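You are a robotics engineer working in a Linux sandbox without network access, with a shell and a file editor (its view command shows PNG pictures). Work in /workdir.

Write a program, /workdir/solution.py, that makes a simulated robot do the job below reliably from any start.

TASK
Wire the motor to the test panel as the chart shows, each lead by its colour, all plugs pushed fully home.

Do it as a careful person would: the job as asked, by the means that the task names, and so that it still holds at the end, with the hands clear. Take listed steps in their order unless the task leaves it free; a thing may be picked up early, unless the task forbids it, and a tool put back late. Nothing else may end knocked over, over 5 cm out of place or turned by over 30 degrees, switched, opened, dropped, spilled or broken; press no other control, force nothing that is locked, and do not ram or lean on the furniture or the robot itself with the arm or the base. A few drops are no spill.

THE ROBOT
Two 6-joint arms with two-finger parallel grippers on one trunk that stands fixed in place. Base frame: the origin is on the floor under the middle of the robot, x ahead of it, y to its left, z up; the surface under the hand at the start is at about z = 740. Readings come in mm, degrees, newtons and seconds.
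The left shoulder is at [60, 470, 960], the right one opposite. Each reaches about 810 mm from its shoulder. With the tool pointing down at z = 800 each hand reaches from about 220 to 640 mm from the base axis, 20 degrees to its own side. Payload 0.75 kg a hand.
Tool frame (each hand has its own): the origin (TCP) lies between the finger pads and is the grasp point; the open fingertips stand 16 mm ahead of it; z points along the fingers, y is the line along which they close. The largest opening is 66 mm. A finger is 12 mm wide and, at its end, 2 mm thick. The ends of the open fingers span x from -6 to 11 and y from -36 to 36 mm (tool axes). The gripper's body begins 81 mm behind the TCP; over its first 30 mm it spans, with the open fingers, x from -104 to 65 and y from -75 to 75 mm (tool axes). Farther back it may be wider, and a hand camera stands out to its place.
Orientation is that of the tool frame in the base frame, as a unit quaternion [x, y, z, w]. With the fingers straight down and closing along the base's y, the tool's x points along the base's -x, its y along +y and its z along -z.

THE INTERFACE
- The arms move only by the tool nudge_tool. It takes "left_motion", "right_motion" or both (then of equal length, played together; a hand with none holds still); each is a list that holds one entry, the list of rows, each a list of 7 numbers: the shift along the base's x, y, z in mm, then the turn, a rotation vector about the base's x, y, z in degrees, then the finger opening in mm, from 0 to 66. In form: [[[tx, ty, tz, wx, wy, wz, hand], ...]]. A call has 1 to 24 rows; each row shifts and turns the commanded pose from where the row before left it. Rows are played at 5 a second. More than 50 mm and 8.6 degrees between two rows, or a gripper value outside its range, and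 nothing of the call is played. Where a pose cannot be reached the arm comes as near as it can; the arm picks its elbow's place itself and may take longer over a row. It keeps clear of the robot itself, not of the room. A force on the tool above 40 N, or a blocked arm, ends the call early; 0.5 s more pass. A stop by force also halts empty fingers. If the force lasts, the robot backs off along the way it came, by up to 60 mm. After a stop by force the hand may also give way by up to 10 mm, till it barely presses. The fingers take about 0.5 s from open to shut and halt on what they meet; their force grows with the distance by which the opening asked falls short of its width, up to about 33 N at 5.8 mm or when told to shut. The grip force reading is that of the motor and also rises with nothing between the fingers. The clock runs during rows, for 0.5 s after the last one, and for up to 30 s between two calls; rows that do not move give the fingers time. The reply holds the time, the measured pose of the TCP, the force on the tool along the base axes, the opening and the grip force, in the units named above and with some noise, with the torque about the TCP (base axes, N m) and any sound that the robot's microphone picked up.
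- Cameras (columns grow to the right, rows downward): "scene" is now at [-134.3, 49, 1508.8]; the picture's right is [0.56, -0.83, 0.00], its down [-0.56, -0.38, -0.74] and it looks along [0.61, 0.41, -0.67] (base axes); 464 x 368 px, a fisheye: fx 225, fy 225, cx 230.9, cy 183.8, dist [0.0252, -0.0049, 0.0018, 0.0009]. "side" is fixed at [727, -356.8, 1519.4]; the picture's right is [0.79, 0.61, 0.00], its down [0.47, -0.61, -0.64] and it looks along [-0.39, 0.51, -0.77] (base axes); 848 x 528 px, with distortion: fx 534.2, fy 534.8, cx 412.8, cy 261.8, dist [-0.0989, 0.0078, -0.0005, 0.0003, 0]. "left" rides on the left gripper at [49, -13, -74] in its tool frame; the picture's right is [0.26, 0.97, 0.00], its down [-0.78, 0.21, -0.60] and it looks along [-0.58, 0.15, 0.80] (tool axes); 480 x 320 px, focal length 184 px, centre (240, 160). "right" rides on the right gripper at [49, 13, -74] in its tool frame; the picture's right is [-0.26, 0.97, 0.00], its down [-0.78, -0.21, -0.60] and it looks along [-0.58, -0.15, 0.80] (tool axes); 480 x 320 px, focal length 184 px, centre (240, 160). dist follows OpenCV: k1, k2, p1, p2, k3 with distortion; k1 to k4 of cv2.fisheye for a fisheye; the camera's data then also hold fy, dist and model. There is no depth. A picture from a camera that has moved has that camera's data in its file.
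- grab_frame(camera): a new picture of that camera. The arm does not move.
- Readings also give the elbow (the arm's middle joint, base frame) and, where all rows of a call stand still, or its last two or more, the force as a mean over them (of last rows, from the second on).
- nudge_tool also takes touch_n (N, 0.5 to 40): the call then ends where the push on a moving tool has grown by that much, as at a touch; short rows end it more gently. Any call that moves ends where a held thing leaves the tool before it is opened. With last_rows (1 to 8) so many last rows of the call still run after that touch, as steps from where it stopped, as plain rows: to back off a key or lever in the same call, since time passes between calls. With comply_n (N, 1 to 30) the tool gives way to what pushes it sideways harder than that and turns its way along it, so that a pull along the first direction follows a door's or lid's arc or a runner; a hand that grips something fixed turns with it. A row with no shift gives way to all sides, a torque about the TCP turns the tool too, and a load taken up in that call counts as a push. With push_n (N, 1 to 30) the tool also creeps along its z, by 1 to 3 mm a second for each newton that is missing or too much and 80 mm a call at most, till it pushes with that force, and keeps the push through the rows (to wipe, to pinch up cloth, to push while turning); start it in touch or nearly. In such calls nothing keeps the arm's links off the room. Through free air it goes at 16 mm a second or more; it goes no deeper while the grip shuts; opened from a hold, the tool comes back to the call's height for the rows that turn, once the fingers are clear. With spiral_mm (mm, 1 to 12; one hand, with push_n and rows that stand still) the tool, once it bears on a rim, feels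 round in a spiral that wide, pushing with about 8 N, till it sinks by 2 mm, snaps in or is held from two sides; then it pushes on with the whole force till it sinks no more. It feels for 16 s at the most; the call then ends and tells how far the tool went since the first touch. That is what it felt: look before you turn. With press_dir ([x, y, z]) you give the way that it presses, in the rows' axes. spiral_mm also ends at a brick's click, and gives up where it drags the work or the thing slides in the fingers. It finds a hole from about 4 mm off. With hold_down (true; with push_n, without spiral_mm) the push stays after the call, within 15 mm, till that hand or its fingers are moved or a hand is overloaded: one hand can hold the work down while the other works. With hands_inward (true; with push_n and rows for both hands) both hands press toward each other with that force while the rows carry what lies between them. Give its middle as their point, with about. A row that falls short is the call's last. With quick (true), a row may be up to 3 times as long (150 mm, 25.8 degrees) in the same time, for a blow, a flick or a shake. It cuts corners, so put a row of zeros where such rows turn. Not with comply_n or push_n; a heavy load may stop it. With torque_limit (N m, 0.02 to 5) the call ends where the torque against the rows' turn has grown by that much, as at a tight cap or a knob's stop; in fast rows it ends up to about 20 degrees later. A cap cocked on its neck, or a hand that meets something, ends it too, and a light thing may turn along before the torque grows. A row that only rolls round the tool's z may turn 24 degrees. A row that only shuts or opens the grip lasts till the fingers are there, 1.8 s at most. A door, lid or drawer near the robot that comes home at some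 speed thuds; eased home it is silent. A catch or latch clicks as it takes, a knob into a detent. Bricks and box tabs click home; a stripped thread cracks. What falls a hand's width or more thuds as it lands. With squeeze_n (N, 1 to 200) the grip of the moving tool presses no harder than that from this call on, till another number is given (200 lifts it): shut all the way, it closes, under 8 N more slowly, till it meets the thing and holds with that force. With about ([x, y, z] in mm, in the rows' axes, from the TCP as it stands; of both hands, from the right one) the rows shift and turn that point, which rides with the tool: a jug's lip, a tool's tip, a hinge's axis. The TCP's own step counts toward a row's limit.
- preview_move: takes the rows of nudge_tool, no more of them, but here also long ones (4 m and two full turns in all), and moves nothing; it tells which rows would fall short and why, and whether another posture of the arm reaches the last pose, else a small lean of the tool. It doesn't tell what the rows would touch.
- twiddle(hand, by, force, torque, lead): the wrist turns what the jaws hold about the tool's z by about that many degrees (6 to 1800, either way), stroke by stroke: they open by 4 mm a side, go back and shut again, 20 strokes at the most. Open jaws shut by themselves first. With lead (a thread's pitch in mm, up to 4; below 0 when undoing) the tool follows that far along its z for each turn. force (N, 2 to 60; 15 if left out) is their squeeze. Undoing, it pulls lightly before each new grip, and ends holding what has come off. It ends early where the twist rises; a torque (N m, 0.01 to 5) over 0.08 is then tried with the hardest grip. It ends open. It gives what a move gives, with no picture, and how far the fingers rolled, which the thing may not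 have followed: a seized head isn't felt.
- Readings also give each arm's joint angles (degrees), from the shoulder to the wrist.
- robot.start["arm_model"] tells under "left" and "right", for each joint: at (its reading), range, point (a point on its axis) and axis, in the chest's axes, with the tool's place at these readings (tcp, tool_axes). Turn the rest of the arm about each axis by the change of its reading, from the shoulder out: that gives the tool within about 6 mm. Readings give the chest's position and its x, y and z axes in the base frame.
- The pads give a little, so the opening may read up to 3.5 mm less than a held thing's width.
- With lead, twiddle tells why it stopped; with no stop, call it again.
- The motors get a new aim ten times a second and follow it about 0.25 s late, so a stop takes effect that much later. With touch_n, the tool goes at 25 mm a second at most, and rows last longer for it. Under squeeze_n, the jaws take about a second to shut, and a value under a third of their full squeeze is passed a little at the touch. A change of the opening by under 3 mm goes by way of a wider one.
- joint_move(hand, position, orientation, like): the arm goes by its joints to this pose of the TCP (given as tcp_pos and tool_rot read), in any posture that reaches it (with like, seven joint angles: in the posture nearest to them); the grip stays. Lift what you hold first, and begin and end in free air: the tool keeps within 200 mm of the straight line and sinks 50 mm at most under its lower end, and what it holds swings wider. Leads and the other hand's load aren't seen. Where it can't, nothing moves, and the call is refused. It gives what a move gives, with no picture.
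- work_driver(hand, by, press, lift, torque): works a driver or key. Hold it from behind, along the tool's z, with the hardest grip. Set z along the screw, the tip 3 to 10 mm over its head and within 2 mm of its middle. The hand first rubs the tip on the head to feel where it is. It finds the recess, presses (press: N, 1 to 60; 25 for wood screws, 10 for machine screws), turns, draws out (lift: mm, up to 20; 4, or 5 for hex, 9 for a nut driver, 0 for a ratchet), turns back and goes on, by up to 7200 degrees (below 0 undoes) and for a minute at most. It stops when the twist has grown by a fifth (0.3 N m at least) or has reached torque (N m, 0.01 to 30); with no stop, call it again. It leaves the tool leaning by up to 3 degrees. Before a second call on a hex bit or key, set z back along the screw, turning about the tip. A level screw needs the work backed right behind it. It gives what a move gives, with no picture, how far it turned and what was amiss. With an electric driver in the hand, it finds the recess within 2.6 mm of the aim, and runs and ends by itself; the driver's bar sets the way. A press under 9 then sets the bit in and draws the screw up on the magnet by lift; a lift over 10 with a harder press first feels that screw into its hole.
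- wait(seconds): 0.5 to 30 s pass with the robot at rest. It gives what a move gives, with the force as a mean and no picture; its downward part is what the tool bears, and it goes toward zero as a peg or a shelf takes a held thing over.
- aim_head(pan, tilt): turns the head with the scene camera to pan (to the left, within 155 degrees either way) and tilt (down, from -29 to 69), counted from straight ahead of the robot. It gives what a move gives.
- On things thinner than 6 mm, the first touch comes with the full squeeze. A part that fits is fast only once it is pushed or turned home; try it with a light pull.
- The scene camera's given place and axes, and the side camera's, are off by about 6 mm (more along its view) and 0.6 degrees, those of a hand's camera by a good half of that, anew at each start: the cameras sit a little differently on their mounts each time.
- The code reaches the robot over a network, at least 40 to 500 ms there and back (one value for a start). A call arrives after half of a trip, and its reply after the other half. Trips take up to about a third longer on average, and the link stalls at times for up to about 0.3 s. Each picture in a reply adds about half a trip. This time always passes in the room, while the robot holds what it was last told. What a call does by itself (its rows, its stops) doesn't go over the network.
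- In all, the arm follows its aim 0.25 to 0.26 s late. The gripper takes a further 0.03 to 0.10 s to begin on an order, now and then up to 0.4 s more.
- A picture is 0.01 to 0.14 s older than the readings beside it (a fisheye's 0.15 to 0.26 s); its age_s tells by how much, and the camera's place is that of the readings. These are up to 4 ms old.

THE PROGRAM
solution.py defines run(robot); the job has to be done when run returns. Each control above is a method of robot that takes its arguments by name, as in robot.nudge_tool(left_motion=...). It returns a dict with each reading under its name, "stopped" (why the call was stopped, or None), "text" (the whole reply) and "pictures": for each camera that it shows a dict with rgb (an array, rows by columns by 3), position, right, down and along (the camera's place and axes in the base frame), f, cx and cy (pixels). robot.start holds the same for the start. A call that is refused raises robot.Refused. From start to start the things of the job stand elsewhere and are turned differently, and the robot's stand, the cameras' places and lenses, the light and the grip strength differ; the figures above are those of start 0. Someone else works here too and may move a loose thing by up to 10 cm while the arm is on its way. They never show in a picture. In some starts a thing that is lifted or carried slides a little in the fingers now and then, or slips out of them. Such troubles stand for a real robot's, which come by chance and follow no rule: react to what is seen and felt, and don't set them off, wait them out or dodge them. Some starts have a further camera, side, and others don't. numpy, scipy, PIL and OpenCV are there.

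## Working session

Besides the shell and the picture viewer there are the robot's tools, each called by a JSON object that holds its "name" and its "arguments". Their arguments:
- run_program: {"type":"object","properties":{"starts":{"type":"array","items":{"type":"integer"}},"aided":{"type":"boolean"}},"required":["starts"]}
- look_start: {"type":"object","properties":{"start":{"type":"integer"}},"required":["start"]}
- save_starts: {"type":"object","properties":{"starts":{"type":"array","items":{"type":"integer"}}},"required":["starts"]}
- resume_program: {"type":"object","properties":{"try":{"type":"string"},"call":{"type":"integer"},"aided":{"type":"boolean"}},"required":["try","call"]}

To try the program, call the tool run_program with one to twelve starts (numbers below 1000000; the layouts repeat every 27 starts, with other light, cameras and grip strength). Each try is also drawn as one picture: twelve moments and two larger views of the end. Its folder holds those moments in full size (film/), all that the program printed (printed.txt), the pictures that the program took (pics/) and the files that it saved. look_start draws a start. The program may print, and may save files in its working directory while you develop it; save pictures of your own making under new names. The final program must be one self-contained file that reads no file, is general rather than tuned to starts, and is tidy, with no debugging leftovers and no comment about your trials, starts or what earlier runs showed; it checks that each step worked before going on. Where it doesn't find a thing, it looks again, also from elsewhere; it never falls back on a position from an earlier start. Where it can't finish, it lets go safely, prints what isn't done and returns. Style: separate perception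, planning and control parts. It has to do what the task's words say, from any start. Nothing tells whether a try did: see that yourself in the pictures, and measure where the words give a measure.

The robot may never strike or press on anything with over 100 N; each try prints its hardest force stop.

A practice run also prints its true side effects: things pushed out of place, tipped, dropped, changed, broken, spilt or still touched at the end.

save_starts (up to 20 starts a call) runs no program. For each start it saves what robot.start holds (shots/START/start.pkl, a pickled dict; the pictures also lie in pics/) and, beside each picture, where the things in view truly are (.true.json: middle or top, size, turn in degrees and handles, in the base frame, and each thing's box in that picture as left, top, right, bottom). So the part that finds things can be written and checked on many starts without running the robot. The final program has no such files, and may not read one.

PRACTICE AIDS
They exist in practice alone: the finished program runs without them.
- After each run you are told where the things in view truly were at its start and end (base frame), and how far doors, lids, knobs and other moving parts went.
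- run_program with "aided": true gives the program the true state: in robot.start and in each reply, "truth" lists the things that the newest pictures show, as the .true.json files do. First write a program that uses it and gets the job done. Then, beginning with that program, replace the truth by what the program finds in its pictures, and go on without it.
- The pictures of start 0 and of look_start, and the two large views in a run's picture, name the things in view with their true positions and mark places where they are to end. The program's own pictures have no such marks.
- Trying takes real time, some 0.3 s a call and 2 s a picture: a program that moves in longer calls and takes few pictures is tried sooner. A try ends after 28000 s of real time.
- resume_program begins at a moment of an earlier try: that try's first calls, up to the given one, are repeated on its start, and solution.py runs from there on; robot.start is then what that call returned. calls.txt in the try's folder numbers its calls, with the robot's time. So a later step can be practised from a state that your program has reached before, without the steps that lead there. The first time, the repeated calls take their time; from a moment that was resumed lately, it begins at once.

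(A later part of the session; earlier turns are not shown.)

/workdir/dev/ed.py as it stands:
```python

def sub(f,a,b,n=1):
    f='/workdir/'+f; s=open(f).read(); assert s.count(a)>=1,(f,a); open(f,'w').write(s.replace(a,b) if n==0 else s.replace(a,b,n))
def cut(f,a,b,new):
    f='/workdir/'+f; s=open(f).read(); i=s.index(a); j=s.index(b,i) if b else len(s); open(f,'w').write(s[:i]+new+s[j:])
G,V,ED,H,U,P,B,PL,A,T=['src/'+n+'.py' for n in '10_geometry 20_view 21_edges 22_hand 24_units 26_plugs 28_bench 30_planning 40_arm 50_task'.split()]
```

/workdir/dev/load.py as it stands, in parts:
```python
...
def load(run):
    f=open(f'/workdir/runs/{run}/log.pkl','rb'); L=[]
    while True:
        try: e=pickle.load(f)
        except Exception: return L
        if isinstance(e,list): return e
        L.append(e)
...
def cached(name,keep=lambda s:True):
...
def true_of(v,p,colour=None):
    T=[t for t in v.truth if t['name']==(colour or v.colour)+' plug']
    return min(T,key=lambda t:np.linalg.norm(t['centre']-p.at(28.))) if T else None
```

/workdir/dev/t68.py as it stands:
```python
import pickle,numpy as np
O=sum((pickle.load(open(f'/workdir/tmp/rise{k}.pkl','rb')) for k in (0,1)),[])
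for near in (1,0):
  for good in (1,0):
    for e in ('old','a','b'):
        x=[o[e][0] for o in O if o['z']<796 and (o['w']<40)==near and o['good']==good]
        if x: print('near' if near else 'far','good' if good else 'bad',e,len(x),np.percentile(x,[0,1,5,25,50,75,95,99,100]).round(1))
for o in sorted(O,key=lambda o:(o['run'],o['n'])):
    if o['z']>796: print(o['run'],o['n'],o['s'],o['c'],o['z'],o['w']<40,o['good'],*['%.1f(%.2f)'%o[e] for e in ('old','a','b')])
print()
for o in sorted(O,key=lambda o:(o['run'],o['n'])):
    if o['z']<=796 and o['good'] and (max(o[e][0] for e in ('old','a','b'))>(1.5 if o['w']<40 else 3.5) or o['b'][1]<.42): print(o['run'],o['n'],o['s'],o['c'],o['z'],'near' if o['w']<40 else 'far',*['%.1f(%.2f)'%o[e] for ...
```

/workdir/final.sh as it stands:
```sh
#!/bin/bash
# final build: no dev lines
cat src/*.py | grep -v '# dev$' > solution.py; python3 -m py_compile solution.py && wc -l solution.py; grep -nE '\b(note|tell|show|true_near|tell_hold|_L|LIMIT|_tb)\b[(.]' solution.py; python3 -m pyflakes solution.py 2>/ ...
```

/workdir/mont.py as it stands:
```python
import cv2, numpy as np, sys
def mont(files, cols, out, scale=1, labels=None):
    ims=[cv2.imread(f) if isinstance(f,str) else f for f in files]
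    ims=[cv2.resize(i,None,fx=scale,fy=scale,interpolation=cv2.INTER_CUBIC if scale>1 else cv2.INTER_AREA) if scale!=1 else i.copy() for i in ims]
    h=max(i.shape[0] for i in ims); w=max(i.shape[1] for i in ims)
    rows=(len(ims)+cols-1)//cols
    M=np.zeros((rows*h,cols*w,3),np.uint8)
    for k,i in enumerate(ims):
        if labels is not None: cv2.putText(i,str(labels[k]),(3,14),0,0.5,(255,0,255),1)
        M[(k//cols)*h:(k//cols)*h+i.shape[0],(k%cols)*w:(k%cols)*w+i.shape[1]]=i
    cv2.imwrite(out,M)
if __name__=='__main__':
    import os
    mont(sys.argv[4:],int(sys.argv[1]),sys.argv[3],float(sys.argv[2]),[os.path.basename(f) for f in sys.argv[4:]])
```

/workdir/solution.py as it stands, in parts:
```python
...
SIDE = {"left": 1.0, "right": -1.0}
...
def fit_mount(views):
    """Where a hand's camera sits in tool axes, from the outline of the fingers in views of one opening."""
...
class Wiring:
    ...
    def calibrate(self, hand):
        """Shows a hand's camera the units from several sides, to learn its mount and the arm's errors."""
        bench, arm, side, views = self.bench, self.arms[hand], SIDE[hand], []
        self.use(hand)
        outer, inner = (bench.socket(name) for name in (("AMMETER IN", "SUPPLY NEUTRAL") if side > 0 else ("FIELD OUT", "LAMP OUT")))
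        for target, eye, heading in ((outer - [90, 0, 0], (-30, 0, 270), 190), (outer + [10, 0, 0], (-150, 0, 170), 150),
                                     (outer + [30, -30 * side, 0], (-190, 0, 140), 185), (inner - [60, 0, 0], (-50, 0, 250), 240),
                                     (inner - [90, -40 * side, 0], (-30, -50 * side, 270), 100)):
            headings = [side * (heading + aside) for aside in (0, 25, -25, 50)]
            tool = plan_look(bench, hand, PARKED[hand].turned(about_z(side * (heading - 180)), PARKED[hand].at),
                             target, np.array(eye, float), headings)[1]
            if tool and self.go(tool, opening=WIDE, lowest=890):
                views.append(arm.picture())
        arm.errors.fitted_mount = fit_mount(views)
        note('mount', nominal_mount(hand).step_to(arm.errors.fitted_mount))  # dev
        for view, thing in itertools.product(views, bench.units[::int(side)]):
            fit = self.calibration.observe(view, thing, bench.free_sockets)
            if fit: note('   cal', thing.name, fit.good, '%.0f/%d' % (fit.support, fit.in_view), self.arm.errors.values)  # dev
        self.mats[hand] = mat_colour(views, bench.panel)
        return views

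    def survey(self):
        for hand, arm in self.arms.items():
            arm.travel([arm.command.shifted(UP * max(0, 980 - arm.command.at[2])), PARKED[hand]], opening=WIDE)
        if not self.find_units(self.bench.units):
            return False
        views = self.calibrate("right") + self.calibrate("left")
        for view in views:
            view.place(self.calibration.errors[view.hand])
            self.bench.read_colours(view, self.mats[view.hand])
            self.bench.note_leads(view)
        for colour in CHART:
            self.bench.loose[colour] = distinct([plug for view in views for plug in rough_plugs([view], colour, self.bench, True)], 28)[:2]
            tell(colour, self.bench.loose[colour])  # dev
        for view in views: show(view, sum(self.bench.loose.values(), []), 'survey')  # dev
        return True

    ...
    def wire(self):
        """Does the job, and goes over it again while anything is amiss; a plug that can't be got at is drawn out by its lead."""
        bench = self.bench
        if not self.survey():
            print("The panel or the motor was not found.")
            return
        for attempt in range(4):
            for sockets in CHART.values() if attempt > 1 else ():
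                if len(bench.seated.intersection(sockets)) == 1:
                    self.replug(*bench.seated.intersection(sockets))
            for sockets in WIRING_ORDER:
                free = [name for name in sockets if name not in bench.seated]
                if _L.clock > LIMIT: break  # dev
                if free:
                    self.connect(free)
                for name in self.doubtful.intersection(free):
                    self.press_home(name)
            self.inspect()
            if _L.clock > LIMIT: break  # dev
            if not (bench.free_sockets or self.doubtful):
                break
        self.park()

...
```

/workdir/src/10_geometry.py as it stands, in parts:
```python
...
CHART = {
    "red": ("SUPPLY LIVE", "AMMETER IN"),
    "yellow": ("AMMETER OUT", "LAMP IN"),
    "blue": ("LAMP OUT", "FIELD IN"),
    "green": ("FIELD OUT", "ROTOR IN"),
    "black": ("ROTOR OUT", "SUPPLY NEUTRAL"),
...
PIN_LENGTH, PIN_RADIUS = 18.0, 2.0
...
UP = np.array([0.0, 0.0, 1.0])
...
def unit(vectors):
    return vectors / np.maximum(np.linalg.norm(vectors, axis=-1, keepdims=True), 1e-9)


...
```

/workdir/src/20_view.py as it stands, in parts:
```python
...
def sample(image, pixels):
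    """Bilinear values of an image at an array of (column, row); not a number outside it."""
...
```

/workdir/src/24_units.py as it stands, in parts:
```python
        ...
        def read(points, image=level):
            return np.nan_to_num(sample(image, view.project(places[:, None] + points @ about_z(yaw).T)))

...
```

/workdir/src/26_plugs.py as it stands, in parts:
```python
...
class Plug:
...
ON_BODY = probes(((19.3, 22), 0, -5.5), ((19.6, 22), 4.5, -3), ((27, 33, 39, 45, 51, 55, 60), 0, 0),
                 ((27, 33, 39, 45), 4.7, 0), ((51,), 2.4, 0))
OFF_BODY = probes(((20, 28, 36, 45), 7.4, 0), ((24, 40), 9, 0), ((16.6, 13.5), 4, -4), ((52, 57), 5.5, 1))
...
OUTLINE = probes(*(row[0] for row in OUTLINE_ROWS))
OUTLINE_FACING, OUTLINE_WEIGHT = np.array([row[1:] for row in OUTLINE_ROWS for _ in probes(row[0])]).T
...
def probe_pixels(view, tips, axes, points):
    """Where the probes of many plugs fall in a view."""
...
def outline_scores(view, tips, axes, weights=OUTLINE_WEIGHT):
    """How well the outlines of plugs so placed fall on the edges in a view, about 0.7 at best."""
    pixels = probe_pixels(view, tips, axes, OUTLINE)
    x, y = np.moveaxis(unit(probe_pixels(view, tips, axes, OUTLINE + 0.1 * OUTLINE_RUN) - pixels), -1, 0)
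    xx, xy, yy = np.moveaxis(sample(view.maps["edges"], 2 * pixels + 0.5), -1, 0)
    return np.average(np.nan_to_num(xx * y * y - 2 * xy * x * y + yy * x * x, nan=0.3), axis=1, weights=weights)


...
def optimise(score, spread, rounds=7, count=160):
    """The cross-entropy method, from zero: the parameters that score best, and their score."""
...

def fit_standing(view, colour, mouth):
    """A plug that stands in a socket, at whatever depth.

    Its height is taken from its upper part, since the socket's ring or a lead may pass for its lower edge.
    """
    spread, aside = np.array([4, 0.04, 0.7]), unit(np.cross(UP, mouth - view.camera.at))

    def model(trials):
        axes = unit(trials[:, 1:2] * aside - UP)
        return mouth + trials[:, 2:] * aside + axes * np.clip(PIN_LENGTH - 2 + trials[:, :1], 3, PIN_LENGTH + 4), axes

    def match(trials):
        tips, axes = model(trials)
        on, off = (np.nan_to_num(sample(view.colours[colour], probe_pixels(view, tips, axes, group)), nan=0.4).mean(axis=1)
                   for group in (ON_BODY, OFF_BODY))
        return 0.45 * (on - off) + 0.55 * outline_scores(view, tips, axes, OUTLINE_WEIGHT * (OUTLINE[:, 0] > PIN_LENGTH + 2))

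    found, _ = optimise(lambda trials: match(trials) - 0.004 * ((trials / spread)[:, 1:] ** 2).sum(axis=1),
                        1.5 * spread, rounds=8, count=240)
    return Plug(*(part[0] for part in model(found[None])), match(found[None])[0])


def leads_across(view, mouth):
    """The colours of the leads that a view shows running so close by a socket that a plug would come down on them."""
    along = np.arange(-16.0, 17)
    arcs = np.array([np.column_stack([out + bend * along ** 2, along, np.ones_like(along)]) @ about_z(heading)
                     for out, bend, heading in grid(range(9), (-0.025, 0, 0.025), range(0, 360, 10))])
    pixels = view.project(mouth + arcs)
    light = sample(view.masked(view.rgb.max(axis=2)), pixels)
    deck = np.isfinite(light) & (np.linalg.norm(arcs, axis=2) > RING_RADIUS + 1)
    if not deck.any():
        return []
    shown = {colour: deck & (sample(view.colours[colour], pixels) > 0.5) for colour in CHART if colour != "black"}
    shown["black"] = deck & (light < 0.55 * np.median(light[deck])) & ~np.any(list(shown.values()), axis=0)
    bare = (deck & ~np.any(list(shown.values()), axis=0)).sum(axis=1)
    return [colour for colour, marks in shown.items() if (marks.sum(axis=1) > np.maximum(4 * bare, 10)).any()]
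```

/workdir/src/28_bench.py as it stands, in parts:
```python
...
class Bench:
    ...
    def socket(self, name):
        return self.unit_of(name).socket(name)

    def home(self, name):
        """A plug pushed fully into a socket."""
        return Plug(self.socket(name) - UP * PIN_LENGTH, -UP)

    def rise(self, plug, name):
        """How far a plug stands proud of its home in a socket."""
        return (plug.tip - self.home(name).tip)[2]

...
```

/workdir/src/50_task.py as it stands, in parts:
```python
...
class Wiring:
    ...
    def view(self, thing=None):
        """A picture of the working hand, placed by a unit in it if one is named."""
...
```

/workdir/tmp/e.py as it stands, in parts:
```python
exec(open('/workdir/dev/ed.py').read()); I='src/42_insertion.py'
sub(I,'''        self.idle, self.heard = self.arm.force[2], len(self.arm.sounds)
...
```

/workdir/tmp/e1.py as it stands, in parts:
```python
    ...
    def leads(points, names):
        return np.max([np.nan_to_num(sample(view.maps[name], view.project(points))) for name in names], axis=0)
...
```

```bash
cd /workdir && cat > dev/t67.py <<'E'
exec(open('/workdir/dev/load.py').read())
import re
def fitB(view,colour,mouth,hid,prior):
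    spread, aside = np.array([4, 0.04, 0.7]), unit(np.cross(UP, mouth - view.camera.at))
    others=np.fmax.reduce([view.colours[c] for c in CHART if c not in (colour,'black')])>.5
    image=view.colours[colour]
    covered=np.where(others,np.float32(hid),image) if hid else image
    def model(t):
        axes=unit(t[:,1:2]*aside-UP)
        return mouth+t[:,2:]*aside+axes*np.clip(PIN_LENGTH-2+t[:,:1],3,PIN_LENGTH+4),axes
    def match(t):
        tips,axes=model(t)
        on,off=(np.nan_to_num(sample(im,probe_pixels(view,tips,axes,g)),nan=.4).mean(axis=1) for g,im in ((ON_BODY,covered),(OFF_BODY,image)))
        return .45*(on-off)+.55*outline_scores(view,tips,axes,OUTLINE_WEIGHT*(OUTLINE[:,0]>20))
    f,_=optimise(lambda t:match(t)-.004*((t/spread)[:,1:]**2).sum(axis=1)-prior*np.abs(t[:,0]-2),1.5*spread,rounds=8,count=240)
    p=Plug(*(q[0] for q in model(f[None])),match(f[None])[0]); return (p.tip-mouth)[2]+PIN_LENGTH,p.score
k=int(sys.argv[1]); out=[]; N={}
for name in ('stand2','stand3'):
  for v in cached(name,lambda s:s['run']>='018' and s['n']%2==k and s['truth'] or s['run']<'016' and s['n']%2==k and any(796.5<t['centre'][2]<805 and t['name']==s['colour']+' plug' and t.get('tilt',0)<15 for t in s['truth'])):
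    s=v.label[6:]; m=v.bench.socket(s); T=true_of(v,v.bench.home(s))
    if not T or np.linalg.norm((T['centre']-m)[:2])>25: continue
    if v.run not in N: N[v.run]=open(f'/workdir/runs/{v.run}/notes.txt').read()
    good=re.search(r'\[%d \S+ +fit \w+ (\w+)'%v.n,N[v.run])
    out.append(dict(run=v.run,n=v.n,s=s,c=v.colour,z=T['centre'][2],w=v.width,good=bool(good and good[1]=='True'),old=fitB(v,v.colour,m,0,0),a=fitB(v,v.colour,m,.6,0),b=fitB(v,v.colour,m,.6,.003)))
pickle.dump(out,open(f'/workdir/tmp/rise{k}.pkl','wb'))
E
cat >> dev/t68.py <<'E'
print()
for o in sorted(O,key=lambda o:(o['run'],o['n'])):
    if o['z']<=796 and o['good'] and (max(o[e][0] for e in ('old','a','b'))>(1.5 if o['w']<40 else 3.5) or o['b'][1]<.42): print(o['run'],o['n'],o['s'],o['c'],o['z'],'near' if o['w']<40 else 'far',*['%.1f(%.2f)'%o[e] for e in ('old','a','b')])
E
export OMP_NUM_THREADS=1; (python3 dev/t67.py 0 & python3 dev/t67.py 1; wait); python3 dev/t68.py | grep -v "014_start[0256]"
```

```text
near good old 450 [-3.8 -0.8 -0.5 -0.2  0.   0.4  1.   1.7 15. ]
near good a 450 [-4.  -0.8 -0.5 -0.2  0.   0.4  1.   1.7 15. ]
near good b 450 [-2.6 -0.7 -0.5 -0.2  0.   0.3  1.   1.7 15. ]
near bad old 25 [-4.  -3.4 -1.4  0.5  1.5  2.3  3.7  5.3  5.8]
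near bad a 25 [-4.  -3.4 -1.4  0.5  1.4  2.3  3.7  5.4  5.9]
near bad b 25 [-4.  -3.4 -1.4  0.5  1.4  2.1  3.7  5.3  5.8]
far good old 512 [-2.  -1.2 -0.8 -0.   0.4  0.7  1.7  3.6 15. ]
far good a 512 [-2.1 -1.2 -0.8 -0.   0.4  0.7  1.6  3.5 15. ]
far good b 512 [-1.9 -1.1 -0.7 -0.   0.3  0.7  1.3  3.2  3.7]
far bad old 5 [0.3 0.3 0.3 0.3 2.7 2.9 3.2 3.3 3.3]
far bad a 5 [0.3 0.3 0.3 0.3 2.7 3.2 3.2 3.2 3.2]
far bad b 5 [0.3 0.3 0.3 0.3 2.6 2.7 2.8 2.8 2.8]
015_start11 224 LAMP OUT blue 800.0 True True 5.2(0.73) 5.2(0.73) 5.2(0.73)
015_start11 420 LAMP OUT blue 800.0 False True 1.6(0.40) 1.6(0.40) 1.6(0.40)
015_start11 427 LAMP OUT blue 800.0 True True 7.7(0.59) 7.7(0.59) 7.6(0.59)
015_start14 232 LAMP OUT blue 797.0 True True 2.0(0.61) 2.0(0.61) 2.0(0.61)
015_start14 383 LAMP OUT blue 797.0 False True 2.2(0.61) 2.2(0.61) 2.2(0.61)
015_start15 307 LAMP IN yellow 797.0 True True 1.7(0.66) 1.7(0.66) 1.7(0.66)
015_start15 392 LAMP IN yellow 797.0 False True 1.1(0.61) 1.2(0.61) 1.1(0.61)
019_start2702 370 LAMP IN yellow 799.0 True True 3.6(0.76) 3.6(0.76) 3.6(0.76)
019_start2702 469 LAMP IN yellow 799.0 False True 4.5(0.72) 4.5(0.72) 4.5(0.72)
019_start2702 477 LAMP IN yellow 799.0 True True 3.7(0.67) 3.7(0.67) 3.7(0.67)
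019_start2706 578 LAMP OUT blue 805.0 False True 11.8(0.60) 11.8(0.60) 11.8(0.60)
019_start2706 586 LAMP OUT blue 805.0 True True 11.0(0.68) 11.0(0.68) 10.9(0.68)
019_start2706 670 LAMP OUT blue 804.0 False True 10.3(0.62) 10.3(0.62) 10.2(0.62)
019_start2706 678 LAMP OUT blue 804.0 True True 9.9(0.68) 9.9(0.68) 9.8(0.68)
020_start2704 391 LAMP OUT blue 804.0 False True 10.3(0.63) 10.3(0.63) 10.3(0.63)
020_start2704 402 LAMP OUT blue 804.0 True True 10.1(0.66) 10.1(0.66) 10.1(0.66)
020_start2705 131 FIELD OUT green 798.0 True True 3.2(0.64) 3.2(0.64) 3.2(0.64)
020_start2705 159 FIELD OUT green 798.0 True True 3.3(0.64) 3.3(0.64) 3.3(0.64)
022_start8111 237 ROTOR OUT black 798.0 True True 3.0(0.48) 3.0(0.48) 3.0(0.48)
022_start8111 460 ROTOR OUT black 798.0 False True 2.2(0.51) 2.2(0.51) 2.1(0.51)

019_start2704 59 AMMETER IN red 795.0 near 1.6(0.78) 1.6(0.78) 1.6(0.78)
019_start2705 435 ROTOR IN green 795.0 far 3.8(0.58) 3.8(0.61) 3.7(0.61)
021_start2725 505 LAMP IN yellow 795.0 far 3.6(0.46) 3.6(0.46) 3.5(0.46)
021_start2725 507 ROTOR IN green 795.0 far 3.6(0.57) 4.0(0.61) 3.7(0.61)
021_start2727 454 LAMP IN yellow 795.0 far 3.9(0.53) 3.9(0.53) 0.9(0.51)
022_start8112 439 SUPPLY LIVE red 795.0 near 1.6(0.65) 1.6(0.69) 1.5(0.69)
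022_start8116 434 SUPPLY NEUTRAL black 795.0 near 9.3(0.53) 2.5(0.53) 1.9(0.54)
023_start8101 404 ROTOR OUT black 795.0 far 15.0(0.44) 15.0(0.46) 0.0(0.49)
023_start8101 410 ROTOR OUT black 795.0 near -3.8(0.32) -4.0(0.37) -2.6(0.37)
023_start8101 434 ROTOR OUT black 795.0 far 15.0(0.38) 5.9(0.40) 2.9(0.45)
023_start8101 441 ROTOR OUT black 795.0 near 15.0(0.45) 15.0(0.47) 15.0(0.41)
023_start8101 450 ROTOR OUT black 795.0 near 15.0(0.47) 15.0(0.52) 12.9(0.53)
023_start8101 469 ROTOR OUT black 795.0 near 15.0(0.53) 15.0(0.58) 14.6(0.59)
023_start8121 397 SUPPLY LIVE red 795.0 far 4.0(0.64) -0.1(0.70) -0.1(0.70)
023_start8123 419 AMMETER OUT yellow 795.0 near 1.8(0.67) 1.8(0.67) 1.8(0.66)
```

```bash
cd /workdir && python3 - <<'E'
exec(open('dev/ed.py').read())
cut(P,'def fit_standing','def leads_across','''def fit_standing(view, colour, mouth):
    """A plug that stands in a socket, at whatever depth, and perhaps behind other leads.

    Its height is taken from its upper part, since the socket's ring or a lead may pass for its lower edge.
    """
    spread, aside = np.array([5, 0.04, 0.7]), unit(np.cross(UP, mouth - view.camera.at))
    hidden = np.any([view.colours[name] > 0.5 for name in CHART if name not in (colour, "black")], axis=0)
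    images = np.where(hidden, np.float32(0.6), view.colours[colour]), view.colours[colour]

    def model(trials):
        axes = unit(trials[:, 1:2] * aside - UP)
        return mouth + trials[:, 2:] * aside + axes * np.clip(PIN_LENGTH + trials[:, :1], 3, PIN_LENGTH + 4), axes

    def match(trials):
        tips, axes = model(trials)
        on, off = (np.nan_to_num(sample(image, probe_pixels(view, tips, axes, group)), nan=0.4).mean(axis=1)
                   for image, group in zip(images, (ON_BODY, OFF_BODY)))
        return 0.45 * (on - off) + 0.55 * outline_scores(view, tips, axes, OUTLINE_WEIGHT * (OUTLINE[:, 0] > PIN_LENGTH + 2))

    found, _ = optimise(lambda trials: match(trials) - np.abs(trials / spread) ** [1, 2, 2] @ [0.015, 0.004, 0.004],
                        1.5 * spread, rounds=8, count=240)
    return Plug(*(part[0] for part in model(found[None])), match(found[None])[0])


''')
s=open('dev/t67.py').read().replace("old=fitB(v,v.colour,m,0,0),a=fitB(v,v.colour,m,.6,0)","old=(0,0),a=(lambda p:(v.bench.rise(p,s),p.score))(fit_standing(v,v.colour,m))")
open('dev/t67.py','w').write(s)
E
export OMP_NUM_THREADS=1; (python3 dev/t67.py 0 & python3 dev/t67.py 1; wait); python3 - <<'E'
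import pickle,numpy as np
O=sum((pickle.load(open(f'/workdir/tmp/rise{k}.pkl','rb')) for k in (0,1)),[])
print(len(O),[(o['run'],o['n'],o['z'],round(o['a'][0],1),round(o['b'][0],1)) for o in O if abs(o['a'][0]-o['b'][0])>.5])
E
```

```text
1050 [('014_start0', 447, 797.0, np.float64(3.5), np.float64(2.4)), ('022_start8112', 395, 795.0, np.float64(1.7), np.float64(0.5))]
```

```bash
cd /workdir && cat src/10_geometry.py src/30_planning.py | grep -v '# dev$' | head -c 29900
```

```text
"""Wires a motor to its test panel with five coloured leads.

Each plug is taken at a slant, so that the hand's camera sees its pin, stood upright over its
socket, lined up by sight and pushed until it snaps home.  Lengths are in mm, angles in degrees.
"""
import copy
import itertools
import re
from dataclasses import dataclass
from typing import NamedTuple

import cv2
import numpy as np
from scipy.spatial.transform import Rotation

# ======================================================================================
# The job and its things
# ======================================================================================

CHART = {
    "red": ("SUPPLY LIVE", "AMMETER IN"),
    "yellow": ("AMMETER OUT", "LAMP IN"),
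    "blue": ("LAMP OUT", "FIELD IN"),
    "green": ("FIELD OUT", "ROTOR IN"),
    "black": ("ROTOR OUT", "SUPPLY NEUTRAL"),
}
COLOUR_OF = {socket: colour for colour, sockets in CHART.items() for socket in sockets}
TABLE_Z = 740.0
DECK_HEIGHT = 43.0            # the faces that carry the sockets, over the table
DECK_Z = TABLE_Z + DECK_HEIGHT
DECK_FRONT = -25.0            # their front edge, from the row of sockets
RING_RADIUS, RING_HEIGHT = 6.6, 1.0
PIN_LENGTH, PIN_RADIUS = 18.0, 2.0
BODY_END, BODY_RADIUS = 48.0, 6.0     # places on a plug are counted back from the pin's tip
BODY_MIDDLE, PLUG_LENGTH = 33.0, 56.0
PANEL_LABEL = (46, -45, 0), (103, 45, 0)


# ======================================================================================
# Geometry and kinematics
# ======================================================================================

UP = np.array([0.0, 0.0, 1.0])
SIDE = {"left": 1.0, "right": -1.0}
UPPER_ARM, FOREARM, HAND_LENGTH, ELBOW_OFFSET = 305.94, 300.0, 199.6, 11.31
JOINT_LOW = np.array([-175.0, -104.0, 2.0, -175.0, 6.0, -175.0])      # the wrist stays bent one way
JOINT_HIGH = np.array([175.0, 70.0, 178.0, 175.0, 126.0, 175.0])


def about_z(angle):
    c, s = np.cos(np.radians(angle)), np.sin(np.radians(angle))
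    return np.array([[c, -s, 0], [s, c, 0], [0, 0, 1]])


def about_y(angle):
    c, s = np.cos(np.radians(angle)), np.sin(np.radians(angle))
    return np.array([[c, 0, s], [0, 1, 0], [-s, 0, c]])


def turn(vector):
    return Rotation.from_rotvec(vector, degrees=True).as_matrix()


def turn_between(start, end):
    """The rotation vector that takes one orientation to another."""
    return Rotation.from_matrix(end @ start.T).as_rotvec(degrees=True)


def unit(vectors):
    return vectors / np.maximum(np.linalg.norm(vectors, axis=-1, keepdims=True), 1e-9)


def angle_between(a, b):
    return np.degrees(np.arccos(np.clip(np.sum(a * b, axis=-1), -1, 1)))


def swing(a, b):
    """The smallest rotation that takes direction a to direction b."""
    return turn(unit(np.cross(a, b)) * angle_between(a, b))


def heading_of(vector):
    return np.degrees(np.arctan2(vector[1], vector[0]))


def wrap(angle):
    return (angle + 180) % 360 - 180


def leaning(heading, lean):
    """The tool with its camera side towards heading, its fingers swung that way from straight down."""
    return about_z(heading) @ about_y(-lean) @ np.diag([1.0, -1.0, -1.0])


def grid(xs, ys, zs):
    return np.array(list(itertools.product(xs, ys, zs)), float)


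def corners(box):
    return grid(*zip(*box))


def box_distance(points, box):
    """How far points lie outside a box; below 0 inside it."""
    outside = np.maximum(np.array(box[0]) - points, points - np.array(box[1]))
    return np.linalg.norm(np.maximum(outside, 0), axis=-1) + np.minimum(outside.max(axis=-1), 0)


@dataclass
class Pose:
    at: np.ndarray
    axes: np.ndarray

    def to_world(self, points):
        return points @ self.axes.T + self.at

    def to_local(self, points):
        return (points - self.at) @ self.axes

    def carry(self, local):
        return Pose(self.to_world(local.at), self.axes @ local.axes)

    def inverse(self):
        return Pose(-self.at @ self.axes, self.axes.T)

    def step_to(self, other):
        """The shift and the rotation vector, in one array, that lead to another pose."""
        return np.concatenate([other.at - self.at, turn_between(self.axes, other.axes)])

    def shifted(self, by):
        return Pose(self.at + by, self.axes)

    def turned(self, rotation, pivot):
        return Pose(pivot + rotation @ (self.at - pivot), rotation @ self.axes)


class Kinematics:
    """One arm: waist, shoulder, elbow, and a wrist whose three axes meet."""

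    def __init__(self, hand):
        self.sense = -SIDE[hand]
        self.shoulder = np.array([60.0, 470.0 * SIDE[hand], 960.0])

    def pose(self, joints):
        waist = about_z(self.sense * joints[0])
        forearm = waist @ about_y(joints[1] + joints[2])
        tool = forearm @ about_z(self.sense * joints[3]) @ about_y(joints[4]) @ about_z(self.sense * joints[5])
        elbow = self.shoulder + waist @ about_y(joints[1] + ELBOW_OFFSET)[:, 2] * UPPER_ARM
        return Pose(elbow + forearm[:, 2] * FOREARM + tool[:, 2] * HAND_LENGTH, tool)

    def _reach(self, target, end):
        """Waist, shoulder and elbow that bring a point fixed to the forearm as near as can be to the target."""
        x, y, z = target - self.shoulder
        out, lower = np.sqrt(max(x * x + y * y - end[1] ** 2, 1.0)), np.hypot(end[0], end[2])
        span = np.clip(np.hypot(out, z), abs(UPPER_ARM - lower) + 1, UPPER_ARM + lower - 0.5)
        rise = np.arccos((UPPER_ARM ** 2 + span ** 2 - lower ** 2) / (2 * UPPER_ARM * span))
        fall = np.arccos((lower ** 2 + span ** 2 - UPPER_ARM ** 2) / (2 * lower * span))
        waist = np.degrees(np.arctan2(y, x) - np.arctan2(end[1], out))
        shoulder = np.degrees(np.arctan2(out, z) - rise) - ELBOW_OFFSET
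        elbow = np.degrees(rise + fall - np.arctan2(end[0], end[2])) + ELBOW_OFFSET
        return [self.sense * waist, shoulder, elbow]

    def joints(self, pose):
        arm = self._reach(pose.at - pose.axes[:, 2] * HAND_LENGTH, UP * FOREARM)
        rest = (about_z(self.sense * arm[0]) @ about_y(arm[1] + arm[2])).T @ pose.axes
        wrist = np.degrees([self.sense * np.arctan2(rest[1, 2], rest[0, 2]), np.arccos(np.clip(rest[2, 2], -1, 1)),
                            self.sense * np.arctan2(rest[2, 1], -rest[2, 0])])
        return np.concatenate([arm, wrist])

    def joints_with_wrist(self, position, wrist):
        hand = about_z(self.sense * wrist[0]) @ about_y(wrist[1])[:, 2]
        return np.concatenate([self._reach(position, UP * FOREARM + hand * HAND_LENGTH), wrist])

    def forearm(self, pose):
        """Points along the middle of the forearm."""
        joints = self.joints(pose)
        way = about_z(self.sense * joints[0]) @ about_y(joints[1] + joints[2])[:, 2]
        return pose.at - pose.axes[:, 2] * HAND_LENGTH - np.outer([0, 100, 200], way)

    def leeway(self, pose):
        """Degrees left to the nearest joint limit, a straight elbow counting as one; below 0 out of reach."""
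        joints = self.joints(pose)
        return min((joints - JOINT_LOW).min(), (JOINT_HIGH - joints).min(), (joints[2] - 22) / 2)

    def path(self, start, goal, step=45.0):
        """Poses about a row apart: the TCP goes straight while the wrist's joints turn evenly."""
        first, last = self.joints(start)[3:], self.joints(goal)[3:]

        def poses(count):
            return [self.pose(self.joints_with_wrist(start.at + (goal.at - start.at) * part, first + (last - first) * part))
                    for part in np.arange(1, count) / count] + [goal]
        rough = poses(6)
        sharpest = max(np.linalg.norm(turn_between(a.axes, b.axes)) for a, b in zip([start] + rough, rough))
        return poses(int(max(np.linalg.norm(goal.at - start.at) / step, np.abs(last - first).max() / 14, sharpest * 0.75)) + 1)


KINEMATICS = {hand: Kinematics(hand) for hand in SIDE}


@dataclass
class Unit:
    """The panel or the motor.  Its frame lies amid its sockets, x to the rear, y along the row."""
    name: str
    length: float
    depth: float
    sockets: dict             # name: y
    parts: list               # boxes that stand on or behind the deck: (lowest, highest corner)
    pose: Pose = None

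    def socket(self, name):
        return self.pose.to_world(np.array([0.0, self.sockets[name], RING_HEIGHT]))

    @property
    def deck(self):
        return (DECK_FRONT, -self.length / 2, -DECK_HEIGHT), (DECK_FRONT + self.depth, self.length / 2, 0)


def make_panel():
    sockets = {"AMMETER OUT": 205, "AMMETER IN": 155, "SUPPLY LIVE": 25, "SUPPLY NEUTRAL": -25, "LAMP IN": -150, "LAMP OUT": -200}
    meter, lamp = ((37, 143, 0), (97, 216, 12)), ((50, -197, 0), (94, -153, 66))
    return Unit("panel", 489.5, 129.3, sockets, [meter, lamp])


def make_motor():
    sockets = {"ROTOR OUT": 69, "ROTOR IN": 25, "FIELD OUT": -25, "FIELD IN": -69}
    board, drum = ((-25, -95, -43), (115, 95, -33)), ((34, -90, -32), (112, 58, 46))
    return Unit("motor", 190, 50, sockets, [board, drum])


# ======================================================================================
# Planning
# ======================================================================================

ROBOT_SLAB = (-400, -700, 770), (180, 700, 837)
CHART_ROOM = (140, -600, -45), (400, 300, 235)          # in the panel's frame
STIFF_LEAD = (-16, -16, 0), (16, 16, 58)                # about a socket: its plug, and the lead that rises from it
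FINGER_TIP = np.array([(8.4, 0, 16), (8.4, 2, 16), (-1.3, 0, 16), (-1.3, 2, 16)])
FINGER_HULL = np.array([(12, 10, -2), (-8, 10, -2), (16.6, 20, -25), (-16, 20, -25), (16.6, 4, -25), (-16, 4, -25),
                        (27.5, 27, -46), (27.5, 5, -46), (-26, 27, -52), (-26, 7, -52), (0, 27, -45),
                        (20, 27, -70), (-24, 27, -70)])
HAND_HULL = np.concatenate([grid([-28, 0, 28], np.linspace(-75, 75, 9), [-81, -108]),
                            grid([48], [-36, -12, 12, 36], [-72]), grid([65], [-36, -12, 12, 36], [-85, -110]),
                            *(grid([x], [-21, 0, 21], [z]) for x, z in ((-55, -88), (-80, -90), (-104, -96), (-114, -117))),
                            grid([-42], [-42, -14, 14, 42], [-88, -112]), grid([-35, 35], [-35, 0, 35], [-140, -175])])
CRUISE_Z = 925.0
HOVER = 11.0                  # of a pin over its socket, while they are lined up

# Where a plug can be taken: how near to its tip the fingertips come there, and its radius.  It is taken by
# the pin or the neck only to draw it out of a corner.
PARTS = {"body": (28.0, BODY_RADIUS), "pin": (3.0, PIN_RADIUS), "neck": (51.0, 2.5)}
GAPS = {(6, 6): 0.0, (3, 3): 0.8, (6, 1): 1.2, (1, 6): 1.2}        # between a plug and the open fingers, and their costs
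PARKED = {hand: Pose(np.array([330.0, 520.0 * side, 1000.0]), leaning(180, 0)) for hand, side in SIDE.items()}

# In this order no lead that is plugged in at both ends passes over an empty socket.
WIRING_ORDER = [CHART["red"], CHART["red"], CHART["green"], CHART["green"], ("ROTOR OUT",), ("LAMP OUT",), ("FIELD IN",),
                ("LAMP IN",), ("SUPPLY NEUTRAL",), ("AMMETER OUT",)]


def room_round(bench, points):
    """How far points are from the nearest hard thing other than the table."""
    distances = [box_distance(points, ROBOT_SLAB), box_distance(bench.panel.pose.to_local(points), CHART_ROOM)]
    for thing in bench.units:
        local = thing.pose.to_local(points)
        distances += [box_distance(local, box) for box in (thing.deck, *thing.parts)]
    distances += [box_distance(points - bench.socket(name), ((-7, -7, 0), (7, 7, 42))) for name in bench.seated]
    return np.min(distances, axis=0)


def hand_points(tool, opening):
    """Points on the fingertips, the rest of the fingers, and the gripper's body."""
    tips, fingers = (np.concatenate([on_finger(part, side, opening) for side in (1, -1)]) for part in (FINGER_TIP, FINGER_HULL))
    return [tool.to_world(part) for part in (tips, fingers, HAND_HULL)]


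def clearance(bench, hand, tool, opening):
    """The room left round the hand beyond its margins; only the fingertips may touch the table."""
    parts = hand_points(tool, opening) + [KINEMATICS[hand].forearm(tool)]
    points, margins = np.concatenate(parts), np.repeat([0.0, 0.5, 6.0, 42.0], [len(part) for part in parts])
    over_table = points[:, 2] - TABLE_Z + np.where(margins > 2, 0, 12)
    over_plugs = [box_distance(parts[2] - bench.socket(name), STIFF_LEAD).min() for name in bench.seated]
    return min([(np.minimum(room_round(bench, points), over_table) - margins).min()] + over_plugs)


def snagging(bench, points):
    """How deep points reach into the room where the leads arch over the seated plugs."""
    return max([0.0] + [-box_distance(points - bench.socket(name), ((-40, -32, 0), (25, 32, 95))).min() for name in bench.seated])


def strain(bench, hand, tool, opening):
    """What a pose costs for being near a joint's limit or near things; infinite where it can't be taken."""
    leeway = KINEMATICS[hand].leeway(tool)
    room = clearance(bench, hand, tool, opening) if leeway > 4 else -1
    if room < 0:
        return np.inf
    return (max(0, 14 - leeway) / 6 + max(0, 5 - room) / 4
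            + snagging(bench, np.concatenate(hand_points(tool, opening))) / 25)


def wrist_travel(hand, start, goal):
    return np.abs(KINEMATICS[hand].joints(goal) - KINEMATICS[hand].joints(start))[3:].max()


def cheapest(options, extra):
    """Of (cost, option) pairs the one that costs least once extra(option), which is never negative, is added."""
    best = np.inf, None
    for cost, option in sorted(options, key=lambda pair: pair[0]):
        if cost >= best[0]:
            break
        total = cost + extra(option)
        if total < best[0]:
            best = total, option
    return best


def plan_route(bench, hand, start, goal, opening, lowest=CRUISE_Z):
    """Poses to pass on the way to a goal: up, across at a height where the way is clear, and down."""
    kinematics = KINEMATICS[hand]

    def route(height, back):
        ends = [end.shifted(UP * max(0, height - end.at[2]) - [back, 0, 0]) for end in (start, goal)]
        for index, end in enumerate(ends):
            inward = unit((kinematics.shoulder - end.at) * [1, 1, 0])
            while kinematics.joints(ends[index])[2] < 28:
                ends[index] = ends[index].shifted(inward * 5)
        return ends + [goal]

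    def trouble(option):
        poses = kinematics.path(*route(*option)[:2], step=25)
        room = min(clearance(bench, hand, pose, opening) for pose in poses)
        points = np.concatenate([part for pose in poses[:-1] or poses for part in hand_points(pose, opening)])
        return 5 * max(0, 12 - room) + snagging(bench, points - UP * 15) / 8

    options = [(rise / 50 + back / 30, (lowest + rise, back)) for rise in (0, 40, 80, 130) for back in (0, 70)]
    return route(*cheapest(options, trouble)[1])


def plan_look(bench, hand, start, target, eye, headings=range(0, 360, 30)):
    """A pose whose camera, from about target + eye, sees the target just over the fingertips: (cost, pose)."""
    mount, inward = nominal_mount(hand), unit((KINEMATICS[hand].shoulder - target) * [1, 1, 0])
    ray, options = mount.axes @ unit(np.array([0.0, -0.36, 1.0])), []
    for heading, nearer in itertools.product(headings, (0, 70, 140)):
        place, upright = eye + inward * nearer, leaning(heading, 18)
        axes = swing(upright @ ray, unit(-place)) @ upright
        tool = Pose(target + place - axes @ mount.at, axes)
        options.append((nearer / 50 + wrist_travel(hand, start, tool) / 150, tool))
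    return cheapest(options, lambda tool: strain(bench, hand, tool, WIDE))


class Style(NamedTuple):
    """The fingers slant towards the pin, roll about the plug, and may come askew, turning it as they shut."""
    hand: str
    part: str = "body"
    slant: float = 50
    roll: float = 0
    skew: float = 0
    gaps: tuple = (6, 6)

    @property
    def radius(self):
        return PARTS[self.part][1]

    @property
    def opening(self):
        return 2 * self.radius + sum(self.gaps)

    @property
    def span(self):
        """The opening that there must be room for; on its way to a thin part, a finger may slide down a wall."""
        return self.opening - 5 * (self.part != "body")


@dataclass
class Grasp:
    style: Style
    plug: Plug
    tool: Pose
    hold: Plug                # the plug in tool axes
    depth: float              # of the fingertips beyond the plug's axis
    onward: np.ndarray        # the way the hand comes in
    grounded: bool            # whether the fingertips then stand on what the plug lies on


def make_hold(slant, depth=BODY_RADIUS, part="body"):
    """A plug at slant degrees to the fingers, whose tips reach depth beyond its axis."""
    axis = about_y(slant)[:, 2]
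    through = -about_y(slant)[:, 0]
    return Plug(axis * ((FINGER_TIP @ axis).max() + PARTS[part][0]) + through * ((FINGER_TIP @ through).max() - depth), axis)


def slant_of(hold):
    return np.degrees(np.arctan2(hold.axis[0], hold.axis[2]))


def make_grasp(bench, plug, style):
    """The deepest grasp of that style that the fingertips have room for, or None."""
    closing = turn(plug.axis * style.roll) @ plug.right
    over = np.cross(closing, plug.axis)
    axes = turn(over * style.skew) @ np.array([over, closing, plug.axis]).T @ about_y(-style.slant)
    for depth in np.arange(7.0, 1.4, -0.5):
        hold = make_hold(style.slant, depth, style.part)
        hold.tip[1] = (style.gaps[1] - style.gaps[0]) / 2
        tool = Pose(plug.middle - axes @ hold.middle, axes)
        tips = np.concatenate([hand_points(tool, opening)[0] for opening in (2 * style.radius - 2, style.span)])
        height = tips[:8, 2].min() - bench.ground(plug.middle)
        if height > 0.45 and room_round(bench, tips).min() > 0.3:
            onward = unit(-UP + axes[:, 1] * axes[2, 1] * style.radius / BODY_RADIUS + axes[:, 2] * abs(plug.axis[2]) * 1.5)
            return Grasp(style, plug, tool, hold, depth, onward, height < 2.2)
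    return None


def grasp_strain(bench, grasp):
    """What a grasp costs for being shallow or awkward; infinite where it can't be made."""
    cost = 0.0 if grasp else np.inf
    for back in (0, 25, 65):
        if cost == np.inf:
            return cost
        cost = max(cost, strain(bench, grasp.style.hand, grasp.tool.shifted(-grasp.onward * back), grasp.style.span))
    return cost + max(0, 3.5 - grasp.depth) * grasp.style.radius / 2


def grasp_styles(bench, hand, plug, socket):
    """The ways to take a plug, as (cost, style); those after which it has to be laid down and taken anew cost most."""
    lying = plug.middle[2] - bench.ground(plug.middle) < BODY_RADIUS + 5
    rolls = (0, 12, -12, 22, -22, 30, -30) if lying else range(-90, 91, 15)
    holds = {("body", slant): 8 + abs(slant - 80) / 40 for slant in (34, 42, 50, 56, 62, 75, 90, 105, 120, 140)}
    for (part, slant), cost in holds.items():
        if slant < 65:
            holds[part, slant] = min(cost, abs(slant - 50) / 7 + plan_insertion(bench, hand, make_hold(slant), socket)[0])
    holds |= {("pin", 90): 12.5, ("pin", 115): 13, ("neck", 90): 14, ("neck", 60): 14}
    walled = -2 * min(0, *room_round(bench, plug.middle + np.outer([10, -10], plug.right)))
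    for (part, slant), roll, skew, gaps in itertools.product(holds, rolls, (0, 12, -12, 24, -24), GAPS):
        style = Style(hand, part, slant, roll, skew, gaps)
        cost = holds[part, slant] + (roll / (16 if lying else 70)) ** 2 * style.radius / BODY_RADIUS + GAPS[gaps]
        if part == "body":
            crowded = sum(max(0, BODY_RADIUS + gap + 3 - room) for gap, room in zip(gaps, plug.room))
            yield cost + (skew / 18) ** 2 * (12 / sum(gaps)) + crowded / 2 + walled, style
        elif not skew:
            yield cost, style


def plan_grasp(bench, plug, socket, hands=tuple(SIDE), failed=(), like=None):
    """The best grasp of a plug that is bound for a socket: (cost, grasp).

    It is unlike the styles that have failed, and close to the grasp like if one is given.
    """
    options = [(cost + sum(2.5 * (style.part == old.part) + 2 * (style[:-1] == old[:-1]) for old in failed), style)
               for hand in hands for cost, style in grasp_styles(bench, hand, plug, socket)]

    def extra(style):
        grasp = make_grasp(bench, plug, style)
        change = grasp and like and np.linalg.norm(turn_between(like.tool.axes, grasp.tool.axes)) / 8 + 4 * (style.part != like.style.part)
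        return grasp_strain(bench, grasp) + (change or 0)

    cost, style = cheapest(options, extra)
    return cost, style and make_grasp(bench, plug, style)


def choose_plug(bench, plugs, sockets, failed=()):
    """Which socket to fill, and by which grasp of which plug; the lead's other plug should be dragged little."""
    best = np.inf, (None, None)
    for plug, socket in itertools.product(plugs, sockets):
        cost, grasp = plan_grasp(bench, plug, socket, failed=failed)
        cost = cost / 3 + 6 * plug.buried + 15 * max(0, 0.52 - plug.score)
        for other in plugs:
            if other is not plug:
                cost += np.linalg.norm((other.at(110.0) - bench.socket(socket))[:2]) / 50
                cost += max(0, 70 - room_round(bench, other.middle)) / 15
        if cost < best[0]:
            best = cost, (socket, grasp)
    return best[1]


def upright_pose(hold, tip, heading):
    """The tool that stands a held plug on its tip, with the camera's side towards heading."""
    axes = leaning(heading, -slant_of(hold))
    axes = swing(axes @ hold.axis, -UP) @ axes
    return Pose(tip - axes @ hold.tip, axes)


def plan_insertion(bench, hand, hold, socket, start=None, tried=()):
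    """The heading from which a hand best puts a held plug into a socket: (cost, heading)."""
    square, tip = heading_of(-bench.unit_of(socket).pose.axes[:, 0]), bench.home(socket).tip

    def extra(heading):
        tool = upright_pose(hold, tip, heading)
        cost = max(strain(bench, hand, tool, 22), strain(bench, hand, tool.shifted(UP * 45), 12))
        if start is not None:
            cost += angle_between(start.axes[:, 1], tool.axes[:, 1]) / 60
        return cost + max(0, 25 - KINEMATICS[hand].joints(tool)[4]) / 12

    options = [((aside / 50) ** 2, square + aside) for aside in range(-70, 71, 10)]
    return cheapest([option for option in options if all(abs(wrap(option[1] - old)) > 35 for old in tried)], extra)


def plan_sidesteps(bench, socket):
    """Shifts by which a plug can be swung off its socket without stretching its lead."""
    other = next(name for name in CHART[COLOUR_OF[socket]] if name != socket)
    toward = np.sign(bench.socket(other)[1] - bench.socket(socket)[1])
    shifts = [(-45, 70 * toward, 10), (-80, 20 * toward, 10) if other in bench.seated else (-45, -70 * toward, 10)]
    return list(shifts @ bench.unit_of(socket).pose.axes.T)


def plan_press(bench, hold, socket, tried):
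    """The hand that best takes hold of the plug in a socket, and its heading, which is unlike those tried."""
    others = copy.copy(bench)
    others.seated = bench.seated - {socket}
    plans = {hand: plan_insertion(others, hand, hold, socket, tried=tried) for hand in SIDE}
    hand = min(plans, key=lambda name: plans[name][0])
    return hand, plans[hand][1]


def plan_hoist(bench, hand, start):
    """Poses that lift a lead by one plug until the other hangs, and lower it in front of the units."""
    x, y = max(290, bench.panel.pose.at[0] - 190), 0.85 * start.at[1] + 0.15 * KINEMATICS[hand].shoulder[1]
    return [Pose(np.array(place, float), start.axes) for place in ((*start.at[:2], 950), (x + 60, y, 1200), (x, y, 1200), (x, y, 880))]


def plan_put_down(bench, hand, start, hold, socket):
    """The pose that lays a held plug on a clear part of the table, from where it can go into its socket."""
    held, goal, front = hold.placed(start), bench.socket(socket), bench.panel.pose.at[0]
    anchors = [bench.socket(name) for name in CHART[COLOUR_OF[socket]] if name in bench.seated]
    inserters = [other for other in SIDE if plan_insertion(bench, other, make_hold(50), socket)[1] is not None]

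    def place_cost(middle):
        cost = np.linalg.norm((middle - held.middle)[:2]) / 120 + np.linalg.norm((middle - goal)[:2]) / 250
        for anchor in anchors:
            slack = max(125, *(np.linalg.norm((place - anchor)[:2]) + 15 for place in (held.middle, goal)))
            cost += max(0, np.linalg.norm((middle - anchor)[:2]) - slack) / 8
        return cost + max(0, 70 - room_round(bench, middle)) / 20

    places = grid(np.arange(max(265, front - 240), front - 50, 20), np.arange(-440, 560, 25), [TABLE_Z + BODY_RADIUS])
    options = []
    for middle in sorted(places, key=place_cost)[:120]:
        cost = place_cost(middle) + 25 * bench.clutter(middle, 26)
        options += [(cost + abs(twist) / 80, (middle, heading_of(held.axis) + twist)) for twist in range(-160, 161, 20)]

    def laid(option):
        axis = about_z(option[1])[:, 0]
        axes = leaning(option[1], np.clip(90 - slant_of(hold), -45, 45))
        tool = Pose(option[0] - axes @ hold.middle, axes)
        sunk = TABLE_Z - np.concatenate(hand_points(tool, 12)[:2])[:, 2].min()
        return Plug(option[0] + axis * BODY_MIDDLE, axis), tool.shifted(UP * max(0, sunk))

    def extra(option):
        plug, tool = laid(option)
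        cost = strain(bench, hand, tool, 26)
        if cost == np.inf or room_round(bench, plug.tip) < 15:
            return np.inf
        return cost + min((np.mean([min(6, grasp_strain(bench, make_grasp(bench, plug, Style(other, skew=skew))))
                                    for skew in (-15, 0, 15)]) for other in inserters), default=0)

    option = cheapest(options, extra)[1]
    return option and laid(option)[1]
```

```bash
cd /workdir && python3 - <<'E'
exec(open('dev/ed.py').read())
sub(T,'''        arm.errors.fitted_mount = fit_mount(views)
''','''        if not views:
            return []
        arm.errors.fitted_mount = fit_mount(views)
''')
sub(T,'''    def survey(self):
''','''    def survey(self):
        """Finds the units, calibrates both hands and notes roughly where the plugs lie; true if that worked."""
''')
sub(T,'''self.calibrate("left")
''','''self.calibrate("left")
        if {view.hand for view in views} != set(SIDE):
            return False
''')
sub(T,'"The panel or the motor was not found."','"The panel and the motor could not be found and measured."')
sub(G,'''CHART = {''','''# The wiring chart that stands behind the panel: the two sockets that each lead joins.
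CHART = {''')
E
./final.sh; awk '{ if (length($0)>130) print NR": "length($0) }' solution.py; grep -niE "\b(dev|debug|todo|run [0-9]|start [0-9]|truth|pickle|open\()" solution.py; python3 - <<'E'
import ast,re,builtins
s=open('/workdir/solution.py').read(); t=ast.parse(s)
names=set()
for n in ast.walk(t):
    if isinstance(n,(ast.FunctionDef,ast.ClassDef)): names.add(n.name)
    if isinstance(n,ast.Name) and isinstance(n.ctx,ast.Store): names.add(n.id)
    if isinstance(n,ast.Attribute) and isinstance(n.ctx,ast.Store): names.add(n.attr)
    if isinstance(n,ast.arg): names.add(n.arg)
    if isinstance(n,ast.alias): names.add(n.asname or n.name)
print('unused',[n for n in names if len(re.findall(r'\b%s\b'%n,s))<2])
print('undefined',{n.id for n in ast.walk(t) if isinstance(n,ast.Name)}-names-set(dir(builtins)))
for f in ast.walk(t):
    if isinstance(f,ast.FunctionDef):
        st={n.id for n in ast.walk(f) if isinstance(n,ast.Name) and isinstance(n.ctx,ast.Store)}|{a.arg for a in f.args.args}
        ld={n.id for n in ast.walk(f) if isinstance(n,ast.Name) and isinstance(n.ctx,ast.Load)}
        if st-ld-{'_','self'}: print(f.name,st-ld)
E
```

```text
2037 solution.py
1232: 139
1296: 135
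1550: 135
1590: 131
1678: 133
1709: 139
unused ['run', '__post_init__', 'PLUG_LENGTH', '__getitem__', '__add__']
undefined set()
calibrate {'fit'}
```

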